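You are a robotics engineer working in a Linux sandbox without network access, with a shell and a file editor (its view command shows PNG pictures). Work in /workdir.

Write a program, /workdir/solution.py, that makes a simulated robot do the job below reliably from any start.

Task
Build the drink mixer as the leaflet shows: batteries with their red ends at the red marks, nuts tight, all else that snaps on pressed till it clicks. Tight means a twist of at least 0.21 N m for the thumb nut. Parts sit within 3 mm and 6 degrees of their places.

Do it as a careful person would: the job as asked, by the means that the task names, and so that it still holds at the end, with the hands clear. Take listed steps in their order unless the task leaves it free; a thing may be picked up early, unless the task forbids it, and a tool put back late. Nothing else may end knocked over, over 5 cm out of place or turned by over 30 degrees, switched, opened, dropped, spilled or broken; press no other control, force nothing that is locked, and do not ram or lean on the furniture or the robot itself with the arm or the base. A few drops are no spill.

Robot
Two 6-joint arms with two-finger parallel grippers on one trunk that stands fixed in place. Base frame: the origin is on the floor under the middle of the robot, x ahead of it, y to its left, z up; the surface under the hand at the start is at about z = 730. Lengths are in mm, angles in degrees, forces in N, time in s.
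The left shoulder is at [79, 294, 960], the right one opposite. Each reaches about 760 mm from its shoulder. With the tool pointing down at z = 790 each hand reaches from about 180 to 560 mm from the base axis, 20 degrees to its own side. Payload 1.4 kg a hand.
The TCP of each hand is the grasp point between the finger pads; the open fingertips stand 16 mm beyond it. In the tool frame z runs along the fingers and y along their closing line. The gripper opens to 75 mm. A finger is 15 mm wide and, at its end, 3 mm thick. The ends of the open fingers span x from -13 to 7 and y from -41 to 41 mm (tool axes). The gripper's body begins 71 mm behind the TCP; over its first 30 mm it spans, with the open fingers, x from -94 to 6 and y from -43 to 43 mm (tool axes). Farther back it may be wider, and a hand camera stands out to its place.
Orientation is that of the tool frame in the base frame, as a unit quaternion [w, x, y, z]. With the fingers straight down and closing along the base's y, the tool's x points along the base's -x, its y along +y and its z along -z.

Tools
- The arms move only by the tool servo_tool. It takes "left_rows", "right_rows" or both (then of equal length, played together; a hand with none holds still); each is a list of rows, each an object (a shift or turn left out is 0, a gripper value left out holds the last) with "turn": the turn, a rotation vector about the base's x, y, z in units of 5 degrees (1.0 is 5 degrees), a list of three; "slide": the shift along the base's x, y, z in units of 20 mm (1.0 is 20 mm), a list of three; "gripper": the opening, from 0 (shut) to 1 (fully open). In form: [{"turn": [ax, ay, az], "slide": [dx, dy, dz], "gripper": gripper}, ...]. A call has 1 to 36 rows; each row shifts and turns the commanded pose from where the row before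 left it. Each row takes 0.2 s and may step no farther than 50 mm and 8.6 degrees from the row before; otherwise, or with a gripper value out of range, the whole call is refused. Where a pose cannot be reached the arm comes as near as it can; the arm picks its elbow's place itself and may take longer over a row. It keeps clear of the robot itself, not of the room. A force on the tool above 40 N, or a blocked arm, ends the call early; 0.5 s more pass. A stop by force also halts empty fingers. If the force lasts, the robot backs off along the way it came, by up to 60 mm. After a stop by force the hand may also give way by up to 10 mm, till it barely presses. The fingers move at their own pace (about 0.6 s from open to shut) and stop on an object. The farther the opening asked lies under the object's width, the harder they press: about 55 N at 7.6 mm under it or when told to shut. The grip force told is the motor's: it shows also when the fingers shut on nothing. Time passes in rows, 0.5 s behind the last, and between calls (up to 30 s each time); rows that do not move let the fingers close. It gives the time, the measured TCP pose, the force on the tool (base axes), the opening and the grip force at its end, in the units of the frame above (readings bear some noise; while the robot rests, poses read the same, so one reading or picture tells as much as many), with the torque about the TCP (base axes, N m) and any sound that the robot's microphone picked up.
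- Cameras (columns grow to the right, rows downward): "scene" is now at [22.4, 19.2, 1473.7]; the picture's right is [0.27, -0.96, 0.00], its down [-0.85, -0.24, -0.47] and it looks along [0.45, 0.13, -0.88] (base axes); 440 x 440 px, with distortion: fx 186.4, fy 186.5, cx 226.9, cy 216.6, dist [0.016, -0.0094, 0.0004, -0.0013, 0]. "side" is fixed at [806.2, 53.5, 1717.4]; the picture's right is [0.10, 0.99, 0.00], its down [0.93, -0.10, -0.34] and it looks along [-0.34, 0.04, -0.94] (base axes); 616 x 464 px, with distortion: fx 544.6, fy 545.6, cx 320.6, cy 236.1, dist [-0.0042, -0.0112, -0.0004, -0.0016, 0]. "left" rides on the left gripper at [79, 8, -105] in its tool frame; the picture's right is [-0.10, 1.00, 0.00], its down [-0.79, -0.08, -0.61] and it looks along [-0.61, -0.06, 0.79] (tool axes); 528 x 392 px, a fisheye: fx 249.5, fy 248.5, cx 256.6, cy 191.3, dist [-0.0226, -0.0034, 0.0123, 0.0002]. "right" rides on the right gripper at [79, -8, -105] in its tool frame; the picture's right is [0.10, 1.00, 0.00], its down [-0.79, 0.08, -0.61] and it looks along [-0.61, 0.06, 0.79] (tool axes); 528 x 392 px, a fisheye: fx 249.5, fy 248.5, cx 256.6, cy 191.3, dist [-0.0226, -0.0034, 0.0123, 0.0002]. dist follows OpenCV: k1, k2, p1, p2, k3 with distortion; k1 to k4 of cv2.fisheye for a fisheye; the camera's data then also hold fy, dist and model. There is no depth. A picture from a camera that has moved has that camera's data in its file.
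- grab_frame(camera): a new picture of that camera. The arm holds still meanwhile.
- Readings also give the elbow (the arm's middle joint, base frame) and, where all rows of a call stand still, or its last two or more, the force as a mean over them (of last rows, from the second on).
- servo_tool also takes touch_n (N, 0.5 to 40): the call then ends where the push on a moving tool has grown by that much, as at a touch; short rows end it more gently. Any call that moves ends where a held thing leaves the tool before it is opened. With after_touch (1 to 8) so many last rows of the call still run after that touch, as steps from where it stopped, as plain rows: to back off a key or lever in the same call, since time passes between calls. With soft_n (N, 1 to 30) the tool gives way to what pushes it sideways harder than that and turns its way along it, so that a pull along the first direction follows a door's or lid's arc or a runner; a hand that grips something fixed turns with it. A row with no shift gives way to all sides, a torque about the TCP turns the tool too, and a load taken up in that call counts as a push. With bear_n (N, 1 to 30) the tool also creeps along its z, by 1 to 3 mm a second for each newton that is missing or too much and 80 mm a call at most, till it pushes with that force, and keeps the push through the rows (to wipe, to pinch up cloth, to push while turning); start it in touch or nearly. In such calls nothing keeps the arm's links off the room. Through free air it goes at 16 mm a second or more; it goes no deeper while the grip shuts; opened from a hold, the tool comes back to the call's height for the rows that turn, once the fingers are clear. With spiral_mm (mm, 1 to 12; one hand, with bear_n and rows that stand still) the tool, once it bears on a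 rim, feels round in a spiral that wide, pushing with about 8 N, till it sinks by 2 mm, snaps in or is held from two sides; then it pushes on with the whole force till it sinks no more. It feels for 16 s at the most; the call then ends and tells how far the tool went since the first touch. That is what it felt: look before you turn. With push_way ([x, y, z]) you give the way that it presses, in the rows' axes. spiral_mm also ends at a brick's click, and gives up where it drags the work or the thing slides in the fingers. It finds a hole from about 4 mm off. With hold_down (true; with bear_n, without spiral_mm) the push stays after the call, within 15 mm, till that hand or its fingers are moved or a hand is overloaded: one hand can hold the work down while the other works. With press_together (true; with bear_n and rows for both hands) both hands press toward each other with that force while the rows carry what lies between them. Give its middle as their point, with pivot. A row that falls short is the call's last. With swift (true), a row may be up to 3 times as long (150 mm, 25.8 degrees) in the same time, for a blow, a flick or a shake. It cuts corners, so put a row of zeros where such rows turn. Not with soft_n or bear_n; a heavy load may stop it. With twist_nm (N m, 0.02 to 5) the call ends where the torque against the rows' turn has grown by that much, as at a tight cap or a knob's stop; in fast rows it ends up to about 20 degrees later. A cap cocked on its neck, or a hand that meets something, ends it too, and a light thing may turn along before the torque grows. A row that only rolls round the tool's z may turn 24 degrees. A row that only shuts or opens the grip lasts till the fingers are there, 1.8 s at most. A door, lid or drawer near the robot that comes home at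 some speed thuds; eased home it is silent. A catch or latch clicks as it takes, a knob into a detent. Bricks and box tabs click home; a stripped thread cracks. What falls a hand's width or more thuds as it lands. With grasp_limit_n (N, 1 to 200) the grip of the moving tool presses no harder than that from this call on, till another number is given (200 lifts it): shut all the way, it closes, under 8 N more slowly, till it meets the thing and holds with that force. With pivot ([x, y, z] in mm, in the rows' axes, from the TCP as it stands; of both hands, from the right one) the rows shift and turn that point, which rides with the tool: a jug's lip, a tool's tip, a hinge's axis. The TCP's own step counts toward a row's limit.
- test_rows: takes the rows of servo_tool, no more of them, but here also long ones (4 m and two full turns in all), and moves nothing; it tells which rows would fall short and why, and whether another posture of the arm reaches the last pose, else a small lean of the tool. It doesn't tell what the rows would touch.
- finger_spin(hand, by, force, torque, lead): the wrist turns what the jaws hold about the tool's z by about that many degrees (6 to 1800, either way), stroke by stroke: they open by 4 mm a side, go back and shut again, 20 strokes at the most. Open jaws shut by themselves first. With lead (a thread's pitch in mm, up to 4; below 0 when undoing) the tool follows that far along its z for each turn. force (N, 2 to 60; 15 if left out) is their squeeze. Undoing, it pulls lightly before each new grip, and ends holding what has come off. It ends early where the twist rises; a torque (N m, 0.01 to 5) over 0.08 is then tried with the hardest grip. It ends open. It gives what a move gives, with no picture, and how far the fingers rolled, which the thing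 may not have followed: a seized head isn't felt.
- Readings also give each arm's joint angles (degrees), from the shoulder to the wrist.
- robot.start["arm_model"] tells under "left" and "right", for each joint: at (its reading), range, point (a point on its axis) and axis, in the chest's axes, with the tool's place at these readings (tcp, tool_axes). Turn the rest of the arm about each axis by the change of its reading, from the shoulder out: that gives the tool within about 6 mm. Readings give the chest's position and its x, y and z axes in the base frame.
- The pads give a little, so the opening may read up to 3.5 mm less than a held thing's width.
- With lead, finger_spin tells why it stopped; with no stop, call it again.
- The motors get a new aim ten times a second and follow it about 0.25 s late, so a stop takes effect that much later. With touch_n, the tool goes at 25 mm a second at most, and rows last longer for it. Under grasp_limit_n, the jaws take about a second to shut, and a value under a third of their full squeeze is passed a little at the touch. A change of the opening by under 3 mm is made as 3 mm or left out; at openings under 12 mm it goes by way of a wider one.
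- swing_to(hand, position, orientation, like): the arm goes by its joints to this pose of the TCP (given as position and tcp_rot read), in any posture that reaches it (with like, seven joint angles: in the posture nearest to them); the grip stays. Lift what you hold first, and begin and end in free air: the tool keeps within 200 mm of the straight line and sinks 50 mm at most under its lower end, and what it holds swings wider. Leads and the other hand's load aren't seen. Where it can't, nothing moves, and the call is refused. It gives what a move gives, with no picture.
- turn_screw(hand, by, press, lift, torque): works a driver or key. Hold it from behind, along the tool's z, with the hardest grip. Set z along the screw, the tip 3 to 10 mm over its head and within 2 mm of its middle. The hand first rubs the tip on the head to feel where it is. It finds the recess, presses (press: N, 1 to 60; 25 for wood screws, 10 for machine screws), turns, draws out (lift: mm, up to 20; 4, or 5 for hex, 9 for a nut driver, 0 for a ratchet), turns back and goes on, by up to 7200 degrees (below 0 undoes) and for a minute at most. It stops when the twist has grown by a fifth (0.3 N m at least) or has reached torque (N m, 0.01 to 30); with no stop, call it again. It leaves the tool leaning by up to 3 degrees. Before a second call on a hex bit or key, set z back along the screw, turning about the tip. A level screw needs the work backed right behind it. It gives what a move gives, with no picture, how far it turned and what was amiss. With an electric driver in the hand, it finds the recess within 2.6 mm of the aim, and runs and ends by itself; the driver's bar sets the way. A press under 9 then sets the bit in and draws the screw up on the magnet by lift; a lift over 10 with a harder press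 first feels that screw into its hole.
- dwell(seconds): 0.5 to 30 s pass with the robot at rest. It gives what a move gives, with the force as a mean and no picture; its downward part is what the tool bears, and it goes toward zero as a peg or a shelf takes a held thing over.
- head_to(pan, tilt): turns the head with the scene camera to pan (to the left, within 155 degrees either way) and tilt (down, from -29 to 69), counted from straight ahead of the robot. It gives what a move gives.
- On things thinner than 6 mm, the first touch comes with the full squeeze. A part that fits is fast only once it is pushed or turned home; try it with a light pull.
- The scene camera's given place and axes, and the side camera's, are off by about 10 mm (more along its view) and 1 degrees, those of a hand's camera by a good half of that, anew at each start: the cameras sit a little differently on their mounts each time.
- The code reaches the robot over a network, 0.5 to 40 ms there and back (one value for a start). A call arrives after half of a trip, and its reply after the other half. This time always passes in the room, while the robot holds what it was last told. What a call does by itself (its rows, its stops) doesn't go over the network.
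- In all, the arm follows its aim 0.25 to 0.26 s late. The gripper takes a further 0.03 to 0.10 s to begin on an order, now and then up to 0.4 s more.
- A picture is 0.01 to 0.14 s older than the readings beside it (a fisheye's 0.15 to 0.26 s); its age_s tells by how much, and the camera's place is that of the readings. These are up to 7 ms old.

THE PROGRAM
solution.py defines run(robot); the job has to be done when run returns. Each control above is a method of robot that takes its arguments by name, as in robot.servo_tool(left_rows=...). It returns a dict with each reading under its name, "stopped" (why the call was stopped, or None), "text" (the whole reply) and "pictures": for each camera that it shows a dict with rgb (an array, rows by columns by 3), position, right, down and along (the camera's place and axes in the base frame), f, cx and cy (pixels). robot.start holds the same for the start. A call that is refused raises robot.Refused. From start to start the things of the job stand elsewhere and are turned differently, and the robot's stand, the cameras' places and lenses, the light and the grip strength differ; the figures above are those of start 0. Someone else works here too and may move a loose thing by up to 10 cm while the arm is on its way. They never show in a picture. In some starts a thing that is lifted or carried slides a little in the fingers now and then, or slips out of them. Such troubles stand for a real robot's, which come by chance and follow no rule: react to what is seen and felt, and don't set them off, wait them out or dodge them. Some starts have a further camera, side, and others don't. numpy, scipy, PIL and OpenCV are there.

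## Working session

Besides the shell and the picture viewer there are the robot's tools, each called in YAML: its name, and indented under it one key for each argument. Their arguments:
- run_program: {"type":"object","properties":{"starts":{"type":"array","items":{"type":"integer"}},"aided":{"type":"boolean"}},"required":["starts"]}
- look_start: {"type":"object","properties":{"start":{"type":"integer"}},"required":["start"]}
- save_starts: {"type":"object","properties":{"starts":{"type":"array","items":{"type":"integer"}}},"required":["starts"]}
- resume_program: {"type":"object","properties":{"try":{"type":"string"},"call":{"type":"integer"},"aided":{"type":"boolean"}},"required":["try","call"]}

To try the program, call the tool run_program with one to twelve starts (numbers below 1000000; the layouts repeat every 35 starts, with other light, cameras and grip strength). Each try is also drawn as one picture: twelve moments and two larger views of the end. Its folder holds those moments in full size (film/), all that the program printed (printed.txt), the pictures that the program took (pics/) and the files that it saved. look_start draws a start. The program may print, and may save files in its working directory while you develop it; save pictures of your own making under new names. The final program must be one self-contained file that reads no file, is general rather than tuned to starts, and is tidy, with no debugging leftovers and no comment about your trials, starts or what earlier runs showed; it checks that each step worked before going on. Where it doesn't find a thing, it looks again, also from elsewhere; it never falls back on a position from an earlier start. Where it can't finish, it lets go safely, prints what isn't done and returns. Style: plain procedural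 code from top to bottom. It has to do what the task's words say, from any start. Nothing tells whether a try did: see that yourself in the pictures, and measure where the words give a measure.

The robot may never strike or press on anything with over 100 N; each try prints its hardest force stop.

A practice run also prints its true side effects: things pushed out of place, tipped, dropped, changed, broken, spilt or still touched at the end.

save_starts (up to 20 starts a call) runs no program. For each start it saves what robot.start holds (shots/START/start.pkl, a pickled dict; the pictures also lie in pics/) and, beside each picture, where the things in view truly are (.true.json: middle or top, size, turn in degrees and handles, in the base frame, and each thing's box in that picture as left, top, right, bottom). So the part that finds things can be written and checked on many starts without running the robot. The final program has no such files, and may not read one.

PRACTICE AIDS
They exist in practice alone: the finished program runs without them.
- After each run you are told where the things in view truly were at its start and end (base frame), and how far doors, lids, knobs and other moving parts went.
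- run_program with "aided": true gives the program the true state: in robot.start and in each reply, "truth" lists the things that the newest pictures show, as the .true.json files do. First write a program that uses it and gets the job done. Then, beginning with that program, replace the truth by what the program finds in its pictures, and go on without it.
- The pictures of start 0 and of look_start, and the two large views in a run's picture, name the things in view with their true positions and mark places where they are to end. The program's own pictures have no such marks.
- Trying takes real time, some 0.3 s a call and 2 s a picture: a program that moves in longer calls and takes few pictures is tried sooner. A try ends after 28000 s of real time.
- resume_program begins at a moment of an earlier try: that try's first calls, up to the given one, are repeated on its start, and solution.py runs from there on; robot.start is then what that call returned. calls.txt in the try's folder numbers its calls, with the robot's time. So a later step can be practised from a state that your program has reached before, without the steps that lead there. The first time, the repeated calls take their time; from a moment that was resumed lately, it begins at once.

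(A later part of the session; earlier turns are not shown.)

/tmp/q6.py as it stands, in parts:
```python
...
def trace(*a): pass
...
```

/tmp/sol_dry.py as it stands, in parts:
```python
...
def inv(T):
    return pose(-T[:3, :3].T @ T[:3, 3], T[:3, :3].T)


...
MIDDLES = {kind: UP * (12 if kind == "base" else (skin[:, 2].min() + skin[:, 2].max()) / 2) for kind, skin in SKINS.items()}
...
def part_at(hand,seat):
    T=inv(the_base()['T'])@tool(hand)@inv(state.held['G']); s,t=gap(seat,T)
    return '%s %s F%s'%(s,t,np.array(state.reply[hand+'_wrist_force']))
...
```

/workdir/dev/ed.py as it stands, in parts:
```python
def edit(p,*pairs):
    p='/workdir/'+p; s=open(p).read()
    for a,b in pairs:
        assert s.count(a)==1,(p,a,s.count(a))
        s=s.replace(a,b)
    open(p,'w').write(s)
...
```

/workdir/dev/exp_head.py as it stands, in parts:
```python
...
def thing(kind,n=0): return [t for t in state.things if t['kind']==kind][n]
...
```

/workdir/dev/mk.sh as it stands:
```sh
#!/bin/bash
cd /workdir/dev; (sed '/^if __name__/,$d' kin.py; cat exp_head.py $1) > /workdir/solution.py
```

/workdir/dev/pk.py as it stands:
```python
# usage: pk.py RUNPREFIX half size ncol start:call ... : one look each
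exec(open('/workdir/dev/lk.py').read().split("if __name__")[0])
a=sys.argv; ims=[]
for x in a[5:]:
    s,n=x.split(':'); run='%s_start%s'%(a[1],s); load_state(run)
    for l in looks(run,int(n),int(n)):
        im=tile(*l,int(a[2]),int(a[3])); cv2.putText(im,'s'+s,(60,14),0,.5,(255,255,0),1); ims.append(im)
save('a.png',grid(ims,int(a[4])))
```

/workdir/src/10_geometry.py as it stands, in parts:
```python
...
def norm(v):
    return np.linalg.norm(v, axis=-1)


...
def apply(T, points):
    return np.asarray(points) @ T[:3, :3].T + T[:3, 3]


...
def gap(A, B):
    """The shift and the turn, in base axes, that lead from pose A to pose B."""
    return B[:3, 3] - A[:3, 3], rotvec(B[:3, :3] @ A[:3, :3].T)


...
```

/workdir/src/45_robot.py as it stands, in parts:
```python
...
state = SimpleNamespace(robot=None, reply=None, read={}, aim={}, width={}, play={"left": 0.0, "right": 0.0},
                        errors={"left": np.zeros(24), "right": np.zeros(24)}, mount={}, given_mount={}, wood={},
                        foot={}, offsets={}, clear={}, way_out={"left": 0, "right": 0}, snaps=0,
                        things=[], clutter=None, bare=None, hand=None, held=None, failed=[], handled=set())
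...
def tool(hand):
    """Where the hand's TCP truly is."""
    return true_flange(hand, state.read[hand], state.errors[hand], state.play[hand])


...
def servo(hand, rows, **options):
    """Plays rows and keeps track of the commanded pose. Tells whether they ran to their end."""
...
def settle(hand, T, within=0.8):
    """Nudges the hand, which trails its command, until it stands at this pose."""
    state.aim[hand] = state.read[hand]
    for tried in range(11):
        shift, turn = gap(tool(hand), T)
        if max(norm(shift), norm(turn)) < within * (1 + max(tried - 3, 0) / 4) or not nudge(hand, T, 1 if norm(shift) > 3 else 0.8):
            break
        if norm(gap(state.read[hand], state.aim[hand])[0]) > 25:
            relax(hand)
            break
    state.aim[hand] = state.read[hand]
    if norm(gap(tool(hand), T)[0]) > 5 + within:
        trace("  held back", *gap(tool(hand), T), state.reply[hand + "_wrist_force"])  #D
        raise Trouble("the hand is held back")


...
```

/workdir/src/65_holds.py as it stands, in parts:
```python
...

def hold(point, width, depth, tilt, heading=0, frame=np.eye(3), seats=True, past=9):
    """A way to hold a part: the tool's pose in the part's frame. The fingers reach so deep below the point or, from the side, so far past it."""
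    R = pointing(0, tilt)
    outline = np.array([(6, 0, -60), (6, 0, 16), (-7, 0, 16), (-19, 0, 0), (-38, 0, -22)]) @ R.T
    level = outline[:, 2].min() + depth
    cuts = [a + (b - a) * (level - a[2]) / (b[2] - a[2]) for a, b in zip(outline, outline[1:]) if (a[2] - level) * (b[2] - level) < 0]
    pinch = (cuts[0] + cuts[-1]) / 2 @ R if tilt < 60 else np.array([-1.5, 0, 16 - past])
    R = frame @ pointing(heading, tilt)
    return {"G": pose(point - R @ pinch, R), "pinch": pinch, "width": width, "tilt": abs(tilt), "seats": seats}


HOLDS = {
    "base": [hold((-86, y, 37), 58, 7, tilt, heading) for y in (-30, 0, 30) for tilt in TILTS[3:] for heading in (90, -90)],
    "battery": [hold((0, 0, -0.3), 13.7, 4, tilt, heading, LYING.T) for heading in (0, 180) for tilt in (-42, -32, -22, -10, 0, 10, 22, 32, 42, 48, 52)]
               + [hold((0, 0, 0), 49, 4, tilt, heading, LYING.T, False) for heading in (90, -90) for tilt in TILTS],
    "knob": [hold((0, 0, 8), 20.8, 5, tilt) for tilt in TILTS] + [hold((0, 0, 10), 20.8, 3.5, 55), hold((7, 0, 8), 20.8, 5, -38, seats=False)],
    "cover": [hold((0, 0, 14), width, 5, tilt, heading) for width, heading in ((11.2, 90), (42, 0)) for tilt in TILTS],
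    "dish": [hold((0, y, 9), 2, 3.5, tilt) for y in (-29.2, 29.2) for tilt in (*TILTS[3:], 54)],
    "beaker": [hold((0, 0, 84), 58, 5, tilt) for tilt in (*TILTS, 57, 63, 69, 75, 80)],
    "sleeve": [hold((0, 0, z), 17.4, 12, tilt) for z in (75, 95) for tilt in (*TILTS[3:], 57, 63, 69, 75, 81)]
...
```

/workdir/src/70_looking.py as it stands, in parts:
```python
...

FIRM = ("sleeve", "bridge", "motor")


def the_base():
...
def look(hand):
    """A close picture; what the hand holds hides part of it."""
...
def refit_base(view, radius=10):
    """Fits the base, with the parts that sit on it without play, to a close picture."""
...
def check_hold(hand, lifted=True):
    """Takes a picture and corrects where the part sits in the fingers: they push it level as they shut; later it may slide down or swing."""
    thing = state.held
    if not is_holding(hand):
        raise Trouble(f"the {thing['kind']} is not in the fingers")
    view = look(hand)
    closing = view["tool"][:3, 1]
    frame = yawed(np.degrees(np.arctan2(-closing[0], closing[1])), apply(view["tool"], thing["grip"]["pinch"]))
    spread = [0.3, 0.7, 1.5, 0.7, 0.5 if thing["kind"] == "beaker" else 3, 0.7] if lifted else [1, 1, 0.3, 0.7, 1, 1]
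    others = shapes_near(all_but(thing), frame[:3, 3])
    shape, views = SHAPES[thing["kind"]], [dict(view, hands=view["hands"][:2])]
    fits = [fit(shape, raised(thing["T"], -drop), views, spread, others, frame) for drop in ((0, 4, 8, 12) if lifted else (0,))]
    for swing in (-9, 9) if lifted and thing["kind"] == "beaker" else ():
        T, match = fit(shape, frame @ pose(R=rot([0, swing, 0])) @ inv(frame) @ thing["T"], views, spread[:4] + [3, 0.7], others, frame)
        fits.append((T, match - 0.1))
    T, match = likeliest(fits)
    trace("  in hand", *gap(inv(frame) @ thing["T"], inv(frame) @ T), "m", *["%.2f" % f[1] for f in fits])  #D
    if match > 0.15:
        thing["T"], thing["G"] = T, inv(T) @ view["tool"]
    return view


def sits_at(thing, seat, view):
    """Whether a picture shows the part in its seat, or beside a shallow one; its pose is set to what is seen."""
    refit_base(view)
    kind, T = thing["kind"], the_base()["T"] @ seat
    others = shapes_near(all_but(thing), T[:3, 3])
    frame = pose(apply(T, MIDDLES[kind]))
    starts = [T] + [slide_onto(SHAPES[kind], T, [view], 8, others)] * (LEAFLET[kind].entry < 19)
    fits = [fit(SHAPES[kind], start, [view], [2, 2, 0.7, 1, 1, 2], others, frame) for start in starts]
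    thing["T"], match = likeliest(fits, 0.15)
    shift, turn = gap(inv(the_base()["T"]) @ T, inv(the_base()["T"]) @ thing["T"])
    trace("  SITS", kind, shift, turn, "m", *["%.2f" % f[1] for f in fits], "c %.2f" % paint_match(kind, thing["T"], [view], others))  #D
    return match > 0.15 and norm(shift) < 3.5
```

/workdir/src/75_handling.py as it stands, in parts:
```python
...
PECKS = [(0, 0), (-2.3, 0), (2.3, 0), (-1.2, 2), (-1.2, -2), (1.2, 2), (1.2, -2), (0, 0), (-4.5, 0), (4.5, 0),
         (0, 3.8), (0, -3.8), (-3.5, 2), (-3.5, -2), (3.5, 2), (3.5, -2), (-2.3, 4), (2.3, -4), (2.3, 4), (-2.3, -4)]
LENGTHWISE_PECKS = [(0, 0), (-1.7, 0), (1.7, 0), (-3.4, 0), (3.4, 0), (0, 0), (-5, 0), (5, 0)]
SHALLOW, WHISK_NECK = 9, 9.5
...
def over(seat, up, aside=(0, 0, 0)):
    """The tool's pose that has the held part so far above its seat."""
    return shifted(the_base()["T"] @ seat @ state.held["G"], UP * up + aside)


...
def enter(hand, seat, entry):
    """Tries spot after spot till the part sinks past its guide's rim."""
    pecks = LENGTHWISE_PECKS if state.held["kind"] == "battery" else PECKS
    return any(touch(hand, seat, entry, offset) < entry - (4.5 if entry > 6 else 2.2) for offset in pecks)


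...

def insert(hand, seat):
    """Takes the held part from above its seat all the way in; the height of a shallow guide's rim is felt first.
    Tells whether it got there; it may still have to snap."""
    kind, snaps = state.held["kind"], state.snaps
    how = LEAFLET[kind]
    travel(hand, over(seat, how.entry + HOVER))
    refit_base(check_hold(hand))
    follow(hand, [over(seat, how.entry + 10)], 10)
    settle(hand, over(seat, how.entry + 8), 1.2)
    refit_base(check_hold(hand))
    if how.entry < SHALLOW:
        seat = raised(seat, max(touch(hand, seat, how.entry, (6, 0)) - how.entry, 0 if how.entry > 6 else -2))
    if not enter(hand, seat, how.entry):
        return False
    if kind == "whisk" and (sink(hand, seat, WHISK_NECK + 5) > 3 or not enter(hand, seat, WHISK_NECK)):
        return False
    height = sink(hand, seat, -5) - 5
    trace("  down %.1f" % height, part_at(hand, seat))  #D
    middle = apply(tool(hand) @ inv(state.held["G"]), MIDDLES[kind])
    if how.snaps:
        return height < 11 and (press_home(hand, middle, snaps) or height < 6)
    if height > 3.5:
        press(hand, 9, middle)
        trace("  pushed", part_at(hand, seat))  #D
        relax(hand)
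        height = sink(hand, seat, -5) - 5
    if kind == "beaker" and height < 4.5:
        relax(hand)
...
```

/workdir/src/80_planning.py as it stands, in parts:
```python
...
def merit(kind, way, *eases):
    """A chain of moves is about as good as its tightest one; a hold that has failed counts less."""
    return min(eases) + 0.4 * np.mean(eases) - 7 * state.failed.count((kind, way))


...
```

```bash
cd /workdir && python3 dev/pk.py 046 130 380 4 356:1023 356:1036 356:1038 356:1040 356:1045 356:1294 356:1546 356:1642; awk '($1>=1030 && $1<=1041)' runs/046_start324/servo.txt | cut -c1-170;  awk '($1>=493 && $1<=509)' runs/046_start315/servo.txt | cut -c1-170; awk '($1>=1387 && $1<=1398)' runs/046_start322/servo.txt | cut -c1-170
```

```text
1030 r 3 [ -4.2   3.2 -14.4] [0.4 1.2 0.5] -> [ 703.5 -337.9  793.2] [  0.8  68.    0.   52.   15.4 112.4  23.1] [ 3.7 -0.5  0.3] 35.0 1286.1
1031 r 2 [-0.5  1.8 -1.5] [0.2 0.1 0.3] -> [ 704.2 -338.2  792.9] [  0.8  68.    0.   52.2  14.9 112.1  22.8] [ 7.4 -0.5 -0.2] 34.7 1287.2
1032 r 2 [-1.1  1.6 -1.2] [0.2 0.2 0. ] -> [ 703.  -337.1  790.5] [  0.8  68.1   0.   52.2  15.2 111.9  23.1] [-3.3 -0.2  1.6] 34.7 1288.1
1033 r 3 [ -0.2   1.5 -19.1] [-0.  -0.1  0.1] -> [ 705.1 -337.6  776.3] [  0.8  69.9   0.   52.5  12.5 112.2  23. ] [ 3.2 -0.9  1.7] 34.7 1289.2
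1034 r 2 [-2.3  2.  -6.9] [0.1 0.6 0.2] -> [ 704.4 -337.6  769.4] [  0.9  70.9   0.   51.8  12.8 112.3  23.1] [ 5.8 -2.2  0.7] 34.7 1290.2
1035 r 2 [-1.1  2.  -0. ] [0.2 0.1 0.3] -> [ 700.2 -335.7  762. ] [  0.9  70.9   0.   53.   12.3 111.8  23.1] [-0.5 -1.8  2.1] 34.7 1291.1
1036 r 2 [2.6 0.6 7.4] [-0.2 -0.7 -0.1] -> [ 699.8 -335.4  761.7] [  1.   70.8   0.   53.3  12.2 112.   23.1] [-5.1 -3.1  1.4] 34.7 1292.2
1037 r 2 [3.  0.8 7.7] [-0.1 -0.8 -0. ] -> [ 699.7 -334.6  762.4] [  1.   70.6   0.   53.5  11.9 112.1  23.1] [ 2.8 -2.  -0.8] 34.7 1293.1
1038 r 2 [3.1 1.1 7. ] [ 0.  -0.7  0.1] -> [ 700.2 -332.5  765.4] [  1.2  70.4   0.   53.3  12.4 111.8  23.2] [ 1.7 -0.6 -1.3] 34.7 1294.1
1039 r 3 [-10.2  -1.4 -26. ] [0.4 2.8 0.1] -> [ 700.6 -332.4  762.4] [  1.1  70.7   0.   53.3  12.1 111.4  23.2] [ 0.9 -1.4  1.7] 34.7 1295.2
1040 r 2 [ 0.4  0.1 -3. ] [ 0.2 -0.   0.2] -> [ 699.3 -332.3  758.1] [  1.1  71.1   0.   53.3  12.  111.4  23.2] [-2.7 -1.2  2.4] 34.7 1296.2
1041 r 5 [-0.  -0.1 36.1] [-0. -0. -0.] -> [ 692.8 -328.7  773.8] [  1.4  68.9   0.   52.9  16.7 111.1  23.2] [ 0.4  0.4 -0.1] 35.0 1297.7
493 l 2 [-3.5 -1.2 -4.2] [-0.2  0.8 -0. ] -> [363.2 345.8 791.8] [ -17.2   23.8    0.   122.5   40.3   60.8 -114.9] [ 0.7 -0.4  0. ] 12.7 740.3
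494 l 36 [  73.5 -450.4   97.8] [ -5.9   0.7 -19.9] -> [ 435.6 -103.   888.5] [ 41.7  54.7   0.   47.6  58.9  58.9 -68.7] [-6.5  4.1 -1.5] 12.7 748.7
495 l 8 [ 16.4 -21.6 -62. ] [-0.1  0.  -0. ] -> [ 452.1 -125.3  827.9] [ 42.3  66.    0.   40.1  54.5  59.  -68. ] [-1.9  1.2 -0.3] 12.7 750.9
497 l 3 [  1.2 -10.   -8.1] [ 0.3  0.1 -0.2] -> [ 455.5 -136.3  826.9] [ 42.9  70.1   0.   32.3  57.4  59.2 -67.4] [-8.   6.2  0. ] 12.7 752.5
498 l 2 [-2.2  0.9 -9.1] [ 0.6  0.6 -0.1] -> [ 452.3 -134.3  809.8] [ 43.   72.5   0.   31.   58.1  59.1 -67.3] [ 4.3 -4.6  0.8] 12.7 753.5
499 l 2 [ 1.3 -1.3  8. ] [-0.5 -0.7 -0.2] -> [ 451.5 -133.8  810.2] [ 43.   71.9   0.   32.1  57.6  59.1 -67.3] [-0.3  0.9 -1.1] 12.7 754.4
500 l 2 [ 1.9 -1.7  7.6] [-0.6 -0.8 -0.1] -> [ 453.8 -136.3  817.3] [ 43.1  71.5   0.   31.5  57.6  59.4 -67.4] [ 6.  -4.4  0.1] 12.7 755.4
502 l 2 [-0.   0.2  0. ] [-1.2  1.  -0.3] -> [ 453.3 -136.8  823. ] [ 42.8  70.8   0.   31.8  57.7  58.2 -67.8] [-4.6  4.4  0.3] 12.7 756.9
503 l 3 [ 4.9  1.6 -7.7] [-0.3  0.3  0.5] -> [ 457.5 -134.7  810.8] [ 42.2  73.    0.   30.3  57.6  57.6 -67.7] [ 8.  -6.6 -1.6] 12.7 758.2
504 l 2 [ 1.1 -0.7  4.5] [-0.2 -0.4 -0. ] -> [ 460.1 -136.8  823.1] [ 42.2  72.    0.   29.9  57.8  57.6 -67.7] [-5.5  3.4  0.6] 12.7 759.2
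505 l 2 [-1.6  1.4 -7.7] [ 0.6  0.6 -0. ] -> [ 456.8 -134.3  808.5] [ 42.2  72.6   0.   31.5  56.9  57.6 -67.8] [-5.8  4.7 -0.1] 12.7 760.1
506 l 2 [ 1.4 -1.1  6.8] [-0.3 -0.4  0. ] -> [ 456.6 -133.8  816.4] [ 42.2  72.9   0.   29.2  59.   57.6 -67.8] [-2.8  3.   0.7] 12.7 761.1
507 l 2 [ 1.8 -1.7 -1. ] [-0.3 -0.4 -0.1] -> [ 455.  -132.2  809.3] [ 42.2  73.1   0.   30.2  58.5  57.6 -67.8] [-10.1   8.1  -1.2] 12.7 762.0
508 l 2 [ 3.5 -3.2  6.1] [-0.8 -1.  -0. ] -> [ 452.9 -130.4  804.6] [ 42.2  73.4   0.   30.5  58.7  57.4 -67.8] [ 3.5 -3.2 -0.5] 12.7 763.0
509 l 4 [-0.3  0.7 22.4] [ 0. -0.  0.] -> [ 449.2 -127.5  824.7] [ 42.1  70.6   0.   31.5  60.6  57.  -67.9] [-30.   23.8  -4.2] 12.7 764.4
1387 r 36 [ 184.2  275.8 -201.3] [ -5.5 -48.5  47.2] -> [ 411.6 -152.2  790.9] [ 25.8  21.5   0.  146.4 -37.6  98.5   5.5] [ 0.8 -0.7  0.6] 41.6 1997.5
1389 r 2 [-4.3  0.4 -5.4] [-0.2  0.3  0.2] -> [ 407.4 -152.7  784.8] [ 26.1  22.4   0.  147.1 -38.7  98.6   5.6] [-0.4 -1.  -0.4] 41.6 1998.5
1390 r 3 [ -0.5   1.1 -19.8] [ 0.1 -0.2  0.1] -> [ 406.9 -151.4  765.2] [ 26.4  28.    0.  147.4 -44.8  98.7   5.7] [0.3 0.5 1. ] 41.6 1999.6
1391 r 2 [-0.  -0.2 -1.7] [ 0.   0.  -0.1] -> [ 406.8 -151.4  763.4] [ 26.3  28.5   0.  147.4 -45.4  98.7   5.7] [ 0.2 -0.2  1.2] 41.6 2000.5
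1393 r 3 [  2.1   0.6 -19.8] [ 0.1  0.  -0.1] -> [ 407.7 -152.5  745.3] [ 26.3  33.7   0.  146.8 -49.9  98.9   5.7] [-3.4  0.9  8. ] 41.6 2001.8
1394 r 2 [ 1.2  1.5 -3.7] [0.2 0.2 0.2] -> [ 407.8 -152.1  745. ] [ 26.4  33.9   0.  146.9 -50.4  99.1   5.6] [-10.   -1.6  13.3] 41.6 2002.7
1395 r 2 [ 1.   1.3 -3.4] [0.3 0.2 0.1] -> [ 407.9 -152.2  744.7] [ 26.4  34.    0.  146.9 -50.5  99.1   5.7] [-14.4  -2.7  18.7] 41.6 2003.6
1396 r 2 [ 0.9  1.4 -3.1] [0.2 0.3 0.3] -> [ 407.9 -151.9  744.2] [ 26.7  34.3   0.  146.8 -50.8  99.9   5.6] [-19.9  -2.7  22.6] 41.6 2004.5
1397 r 2 [ 0.9  1.2 -2.6] [0.7 0.6 0.5] -> [ 408.1 -152.8  745.6] [ 26.8  34.    0.  147.  -50.9 100.3   5.5] [ 0.4  0.3 -0.1] 41.6 2005.5
```

View /workdir/v/a.png

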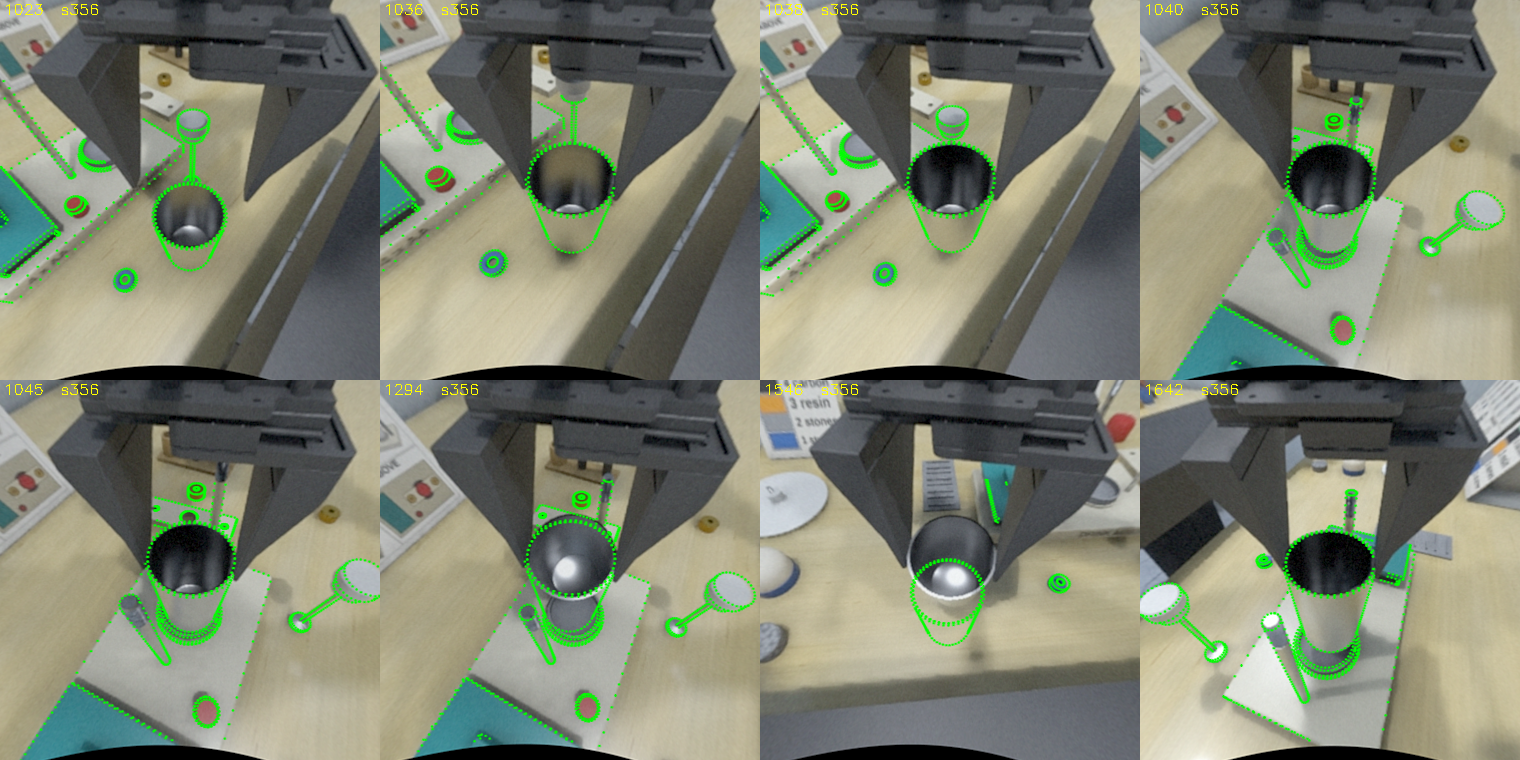

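```bash
cd /workdir && python3 - <<'E'
import glob,re
for f in sorted(glob.glob('/workdir/runs/03[6-9]_*/trace.txt')+glob.glob('/workdir/runs/04[0-6]_*/trace.txt')):
    k=None; out=[]
    for l in open(f):
        w=l.split()
        if len(w)>2 and w[1] in('JOB','MOVE'):
            k=w[2] if w[1]=='JOB' else None
            if k=='beaker': out.append('t'+l.split('tilt')[1].split()[0])
        if k=='beaker' and ' touch ' in l: out.append(('P' if '(6, 0)' in l else '')+l.split(')')[1].split()[0])
        if k=='beaker' and ' down ' in l: out.append('d'+w[2])
    print(f[15:17]+f[23:26],*out[:11],end=' | ')
E
```

```text
36105 | 36109 | 36118 | 36121 | 36124 | 36126 | 36132 | 36133 | 37140 | 37143 | 37144 | 37146 | 37149 t69 -4.8 d3.2 | 37152 | 37153 | 37156 | 37159 | 37161 | 37162 | 37167 | 38175 t28 -10.0 d-4.5 t0 -4.2 -4.1 3.6 -4.7 d2.8 | 38178 t20 -7.3 d-0.8 | 38179 t75 -6.1 d1.4 t0 -4.3 -4.9 d2.6 t10 -6.4 d0.9 | 38181 | 38187 t20 -7.6 d-1.0 t0 3.1 2.8 3.6 3.7 3.0 3.7 3.1 | 38188 t20 -7.2 d-0.4 | 38191 t20 0.7 0.4 -7.0 d0.4 | 38194 t28 -6.5 d0.5 | 38196 t28 -7.2 d-0.2 | 39211 t75 -6.5 d0.9 | 39212 | 39214 | 39216 t0 -5.8 d1.7 | 39222 t28 -6.1 d1.4 | 39229 t28 -6.8 d0.4 | 39232 t28 -7.0 d-0.1 | 39237 t10 -5.5 d2.0 | 39238 t75 -6.8 d0.3 | 40250 t28 -3.4 -6.5 d0.3 | 40252 t75 -8.2 d-0.7 | 40253 t20 -6.4 d0.9 | 40255 t20 -6.4 d0.0 | 40256 t20 -6.6 d0.2 | 40259 t20 -5.9 d1.6 | 40260 t28 -6.3 d0.8 | 40266 t28 -6.4 d0.9 | 40273 t69 -4.5 d3.0 | 41262 t75 -6.7 d0.7 | 41263 t20 -6.7 d-0.4 | 41265 t20 -6.4 d0.2 | 41268 t28 -6.1 d1.4 | 41269 t28 -3.6 -6.4 d0.6 | 41270 t20 -7.1 d0.4 | 41271 t75 t69 t63 -5.9 d1.6 | 41274 t10 2.5 -5.4 d2.1 | 41275 t75 -6.8 d-0.2 | 42276 t0 -3.2 -3.8 4.2 -3.2 4.2 -3.2 3.9 0.1 -3.6 3.9 | 42277 t0 -6.1 d1.4 | 42278 t0 -6.3 d1.2 | 42279 t69 t69 -5.7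 d1.8 | 42281 t69 -7.9 d-0.4 | 42287 t75 -6.9 d0.6 | 42288 t20 -7.3 d0.0 | 42294 t0 2.1 -5.8 d1.7 | 42308 t69 -6.0 d1.5 | 43282 t28 P1.2 -6.6 d0.5 | 43283 t20 P1.1 -4.1 -6.4 d0.2 | 43284 | 43285 t20 P0.9 -3.9 -7.3 d0.1 | 43286 t0 P1.2 -5.8 d1.7 | 43289 t69 P-2.5 4.1 -0.4 -4.6 d2.9 | 43290 t20 P0.1 -6.4 d0.2 | 43291 t20 P1.4 -7.3 d0.2 | 43292 t20 P-0.4 -7.0 d0.4 | 44284 t69 P0.3 -7.3 d0.4 | 45317 t28 P-0.2 -6.9 d0.3 | 45318 t10 P-1.2 -6.5 d0.2 | 45319 t69 P2.0 -7.3 d-1.0 | 45320 t20 P0.6 -6.9 d0.4 | 45321 t0 P1.3 -6.5 d1.0 | 45323 t20 P1.2 -6.6 d-0.1 | 45325 t20 P-0.2 -6.9 d0.3 | 45326 t20 P-5.8 -3.6 -3.7 -0.8 -3.8 -3.8 -4.2 0.1 -4.4 -0.3 | 45343 t69 P1.4 -6.7 d0.3 | 46315 t28 P-4.1 -7.6 d-0.5 | 46316 t69 P-7.2 -7.3 d0.7 | 46322 t69 t0 P2.0 -7.2 d-0.3 | 46324 t69 P2.1 -7.2 d-0.9 | 46327 t0 P-5.4 -5.8 d1.7 | 46328 t20 P-1.8 -6.7 d-0.2 | 46329 t0 P2.4 -6.5 d-0.5 | 46356 t0 P-2.4 -2.6 -2.3 -2.7 -2.4 -2.2 -2.5 0.8 -0.5 -0.1 | 46361 t20 P-0.4 -6.8 d0.0 | 
```

```bash
cd /workdir && cat > /tmp/e1.py <<'E'
exec(open('dev/ed.py').read())
edit('src/75_handling.py',
('''    pecks = LENGTHWISE_PECKS if state.held["kind"] == "battery" else PECKS
''','''    pecks = {"battery": LENGTHWISE_PECKS, "beaker": PECKS[:5]}.get(state.held["kind"], PECKS)
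'''),
('''    """Tries spot after spot till the part sinks past its guide's rim."""''',
 '''    """Tries spot after spot till the part sinks past its guide's rim; the beaker, which each miss swings in the fingers, gets only a few."""'''),
('''    if how.entry < SHALLOW:
''','''    if how.entry < SHALLOW and kind != "beaker":
'''),
('''    middle = apply(tool(hand) @ inv(state.held["G"]), MIDDLES[kind])
    if how.snaps:''','''    if kind == "sleeve" and is_beside_post(hand, seat):
        return False
    middle = apply(tool(hand) @ inv(state.held["G"]), MIDDLES[kind])
    if how.snaps:'''),
('''def insert(hand, seat):''','''def is_beside_post(hand, seat):
    """Whether the held sleeve has gone down next to its post, not round it."""
    refit_base(look(hand))
    trace("  beside?", part_at(hand, seat))  #D
    return norm(gap(tool(hand), over(seat, 0))[0][:2]) > 7


def insert(hand, seat):'''))
edit('src/70_looking.py',
('''FIRM = ("sleeve", "bridge", "motor")
''','''FIRM = ("sleeve", "bridge", "motor")
TUBES = ("sleeve", "beaker")
'''),
('''0.5 if thing["kind"] == "beaker" else 3, 0.7]''','''0.5 if thing["kind"] in TUBES else 3, 0.7]'''),
('''if lifted and thing["kind"] == "beaker" else ():''','''if lifted and thing["kind"] in TUBES else ():'''),
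('''    return match > 0.15 and norm(shift) < 3.5''','''    return match > {"sleeve": 0.31, "beaker": 0.24}.get(kind, 0.15) and norm(shift) < 3.5'''))
edit('src/65_holds.py',
('''def hold(point, width, depth, tilt, heading=0, frame=np.eye(3), seats=True, past=9):
    """A way to hold a part: the tool's pose in the part's frame. The fingers reach so deep below the point or, from the side, so far past it."""''',
'''def hold(point, width, depth, tilt, heading=0, frame=np.eye(3), seats=True, past=9, risk=0):
    """A way to hold a part: the tool's pose in the part's frame. The fingers reach so deep below the point or, from the side, so far past it."""'''),
('''"tilt": abs(tilt), "seats": seats}''','''"tilt": abs(tilt), "seats": seats, "risk": risk}'''),
('''hold((0, 0, 84), 58, 5, tilt) for''','''hold((0, 0, 84), 58, 5, tilt, risk=15 * (tilt < 20)) for'''))
edit('src/80_planning.py',
('''    """A chain of moves is about as good as its tightest one; a hold that has failed counts less."""
    return min(eases) + 0.4 * np.mean(eases) - 7 * state.failed.count((kind, way))''',
'''    """A chain of moves is about as good as its tightest one; a hold that is risky or has failed counts less."""
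    return min(eases) + 0.4 * np.mean(eases) - HOLDS[kind][way[1]]["risk"] - 7 * state.failed.count((kind, way))'''))
edit('src/45_robot.py',
('''        if norm(gap(state.read[hand], state.aim[hand])[0]) > 25:
''','''        if norm(gap(state.read[hand], state.aim[hand])[0]) > 30 or state.reply[hand + "_wrist_force"][2] > 12:
'''))
E
python3 /tmp/e1.py; python3 - <<'E'
import re,glob
import numpy as np
# z-force distribution in all calls
z=[]
for f in glob.glob('/workdir/runs/04[5-6]_*/servo.txt'):
    T=open(f.replace('servo','trace')).read()
    pr=set(int(l.split()[0]) for l in T.split('\n') if ' press ' in l or 'pushed' in l)
    for l in open(f):
        m=re.findall(r'\[([^\]]*)\]',l); c=int(l.split()[0])
        if len(m)>=5 and c not in pr:
            fz=float(m[4].split()[2]); z.append(fz)
            if fz>11: print(f[14:26],c,fz,m[0],end='; ')
z=np.array(z); print(len(z),[(t,(z>t).sum()) for t in (6,8,10,12)])
E
```

```text
045_start323 219 13.1  0.5 -0.1 -2.5; 045_start323 220 15.3  0.2 -0.6 -2.5; 046_start356 213 11.5  1.1  0.8 -2.5; 046_start356 214 13.2 -1.7 -1.3 -2.5; 046_start356 1329 12.2 -0.9 -0.8 -2.5; 046_start356 1558 12.2  0.9 -0.7 -2.5; 046_start356 1559 13.3  0.9 -0.7 -2.5; 046_start327 423 14.9  0.1 -0.1 -2.5; 046_start322 1394 13.3  1.2  1.5 -3.7; 046_start322 1395 18.7  1.   1.3 -3.4; 046_start322 1396 22.6  0.9  1.4 -3.1; 29033 [(6, np.int64(116)), (8, np.int64(27)), (10, np.int64(15)), (12, np.int64(10))]
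```

```bash
cd /workdir && cat mk.sh && wc -l src/* && ./mk.sh "DEV.most=4" && wc -l solution.py && python -c "import ast;ast.parse(open('solution.py').read())"
```

```text
#!/bin/bash
# usage: mk.sh final | mk.sh 'python line for DEV settings' [more dev files] -> solution.py
cd /workdir
if [ "$1" = final ]; then for f in src/*.py; do grep -v '#D$' $f; echo; echo; done | python3 -c "import sys,re; print(re.sub(r'\n{4,}','\n\n\n',sys.stdin.read()).rstrip())" > solution.py
else (for f in src/*.py dev/hooks.py "${@:2}"; do cat $f; echo; echo; done; echo "$1") > solution.py; fi
python3 -m py_compile solution.py
    14 src/00_head.py
   151 src/10_geometry.py
   141 src/20_shapes.py
   144 src/30_calibrate.py
    87 src/40_fit.py
   225 src/42_find.py
   174 src/45_robot.py
    51 src/50_survey.py
   228 src/60_paths.py
   108 src/65_holds.py
   158 src/70_looking.py
   326 src/75_handling.py
   367 src/80_planning.py
    34 src/90_run.py
  2208 total
2297 solution.py
```

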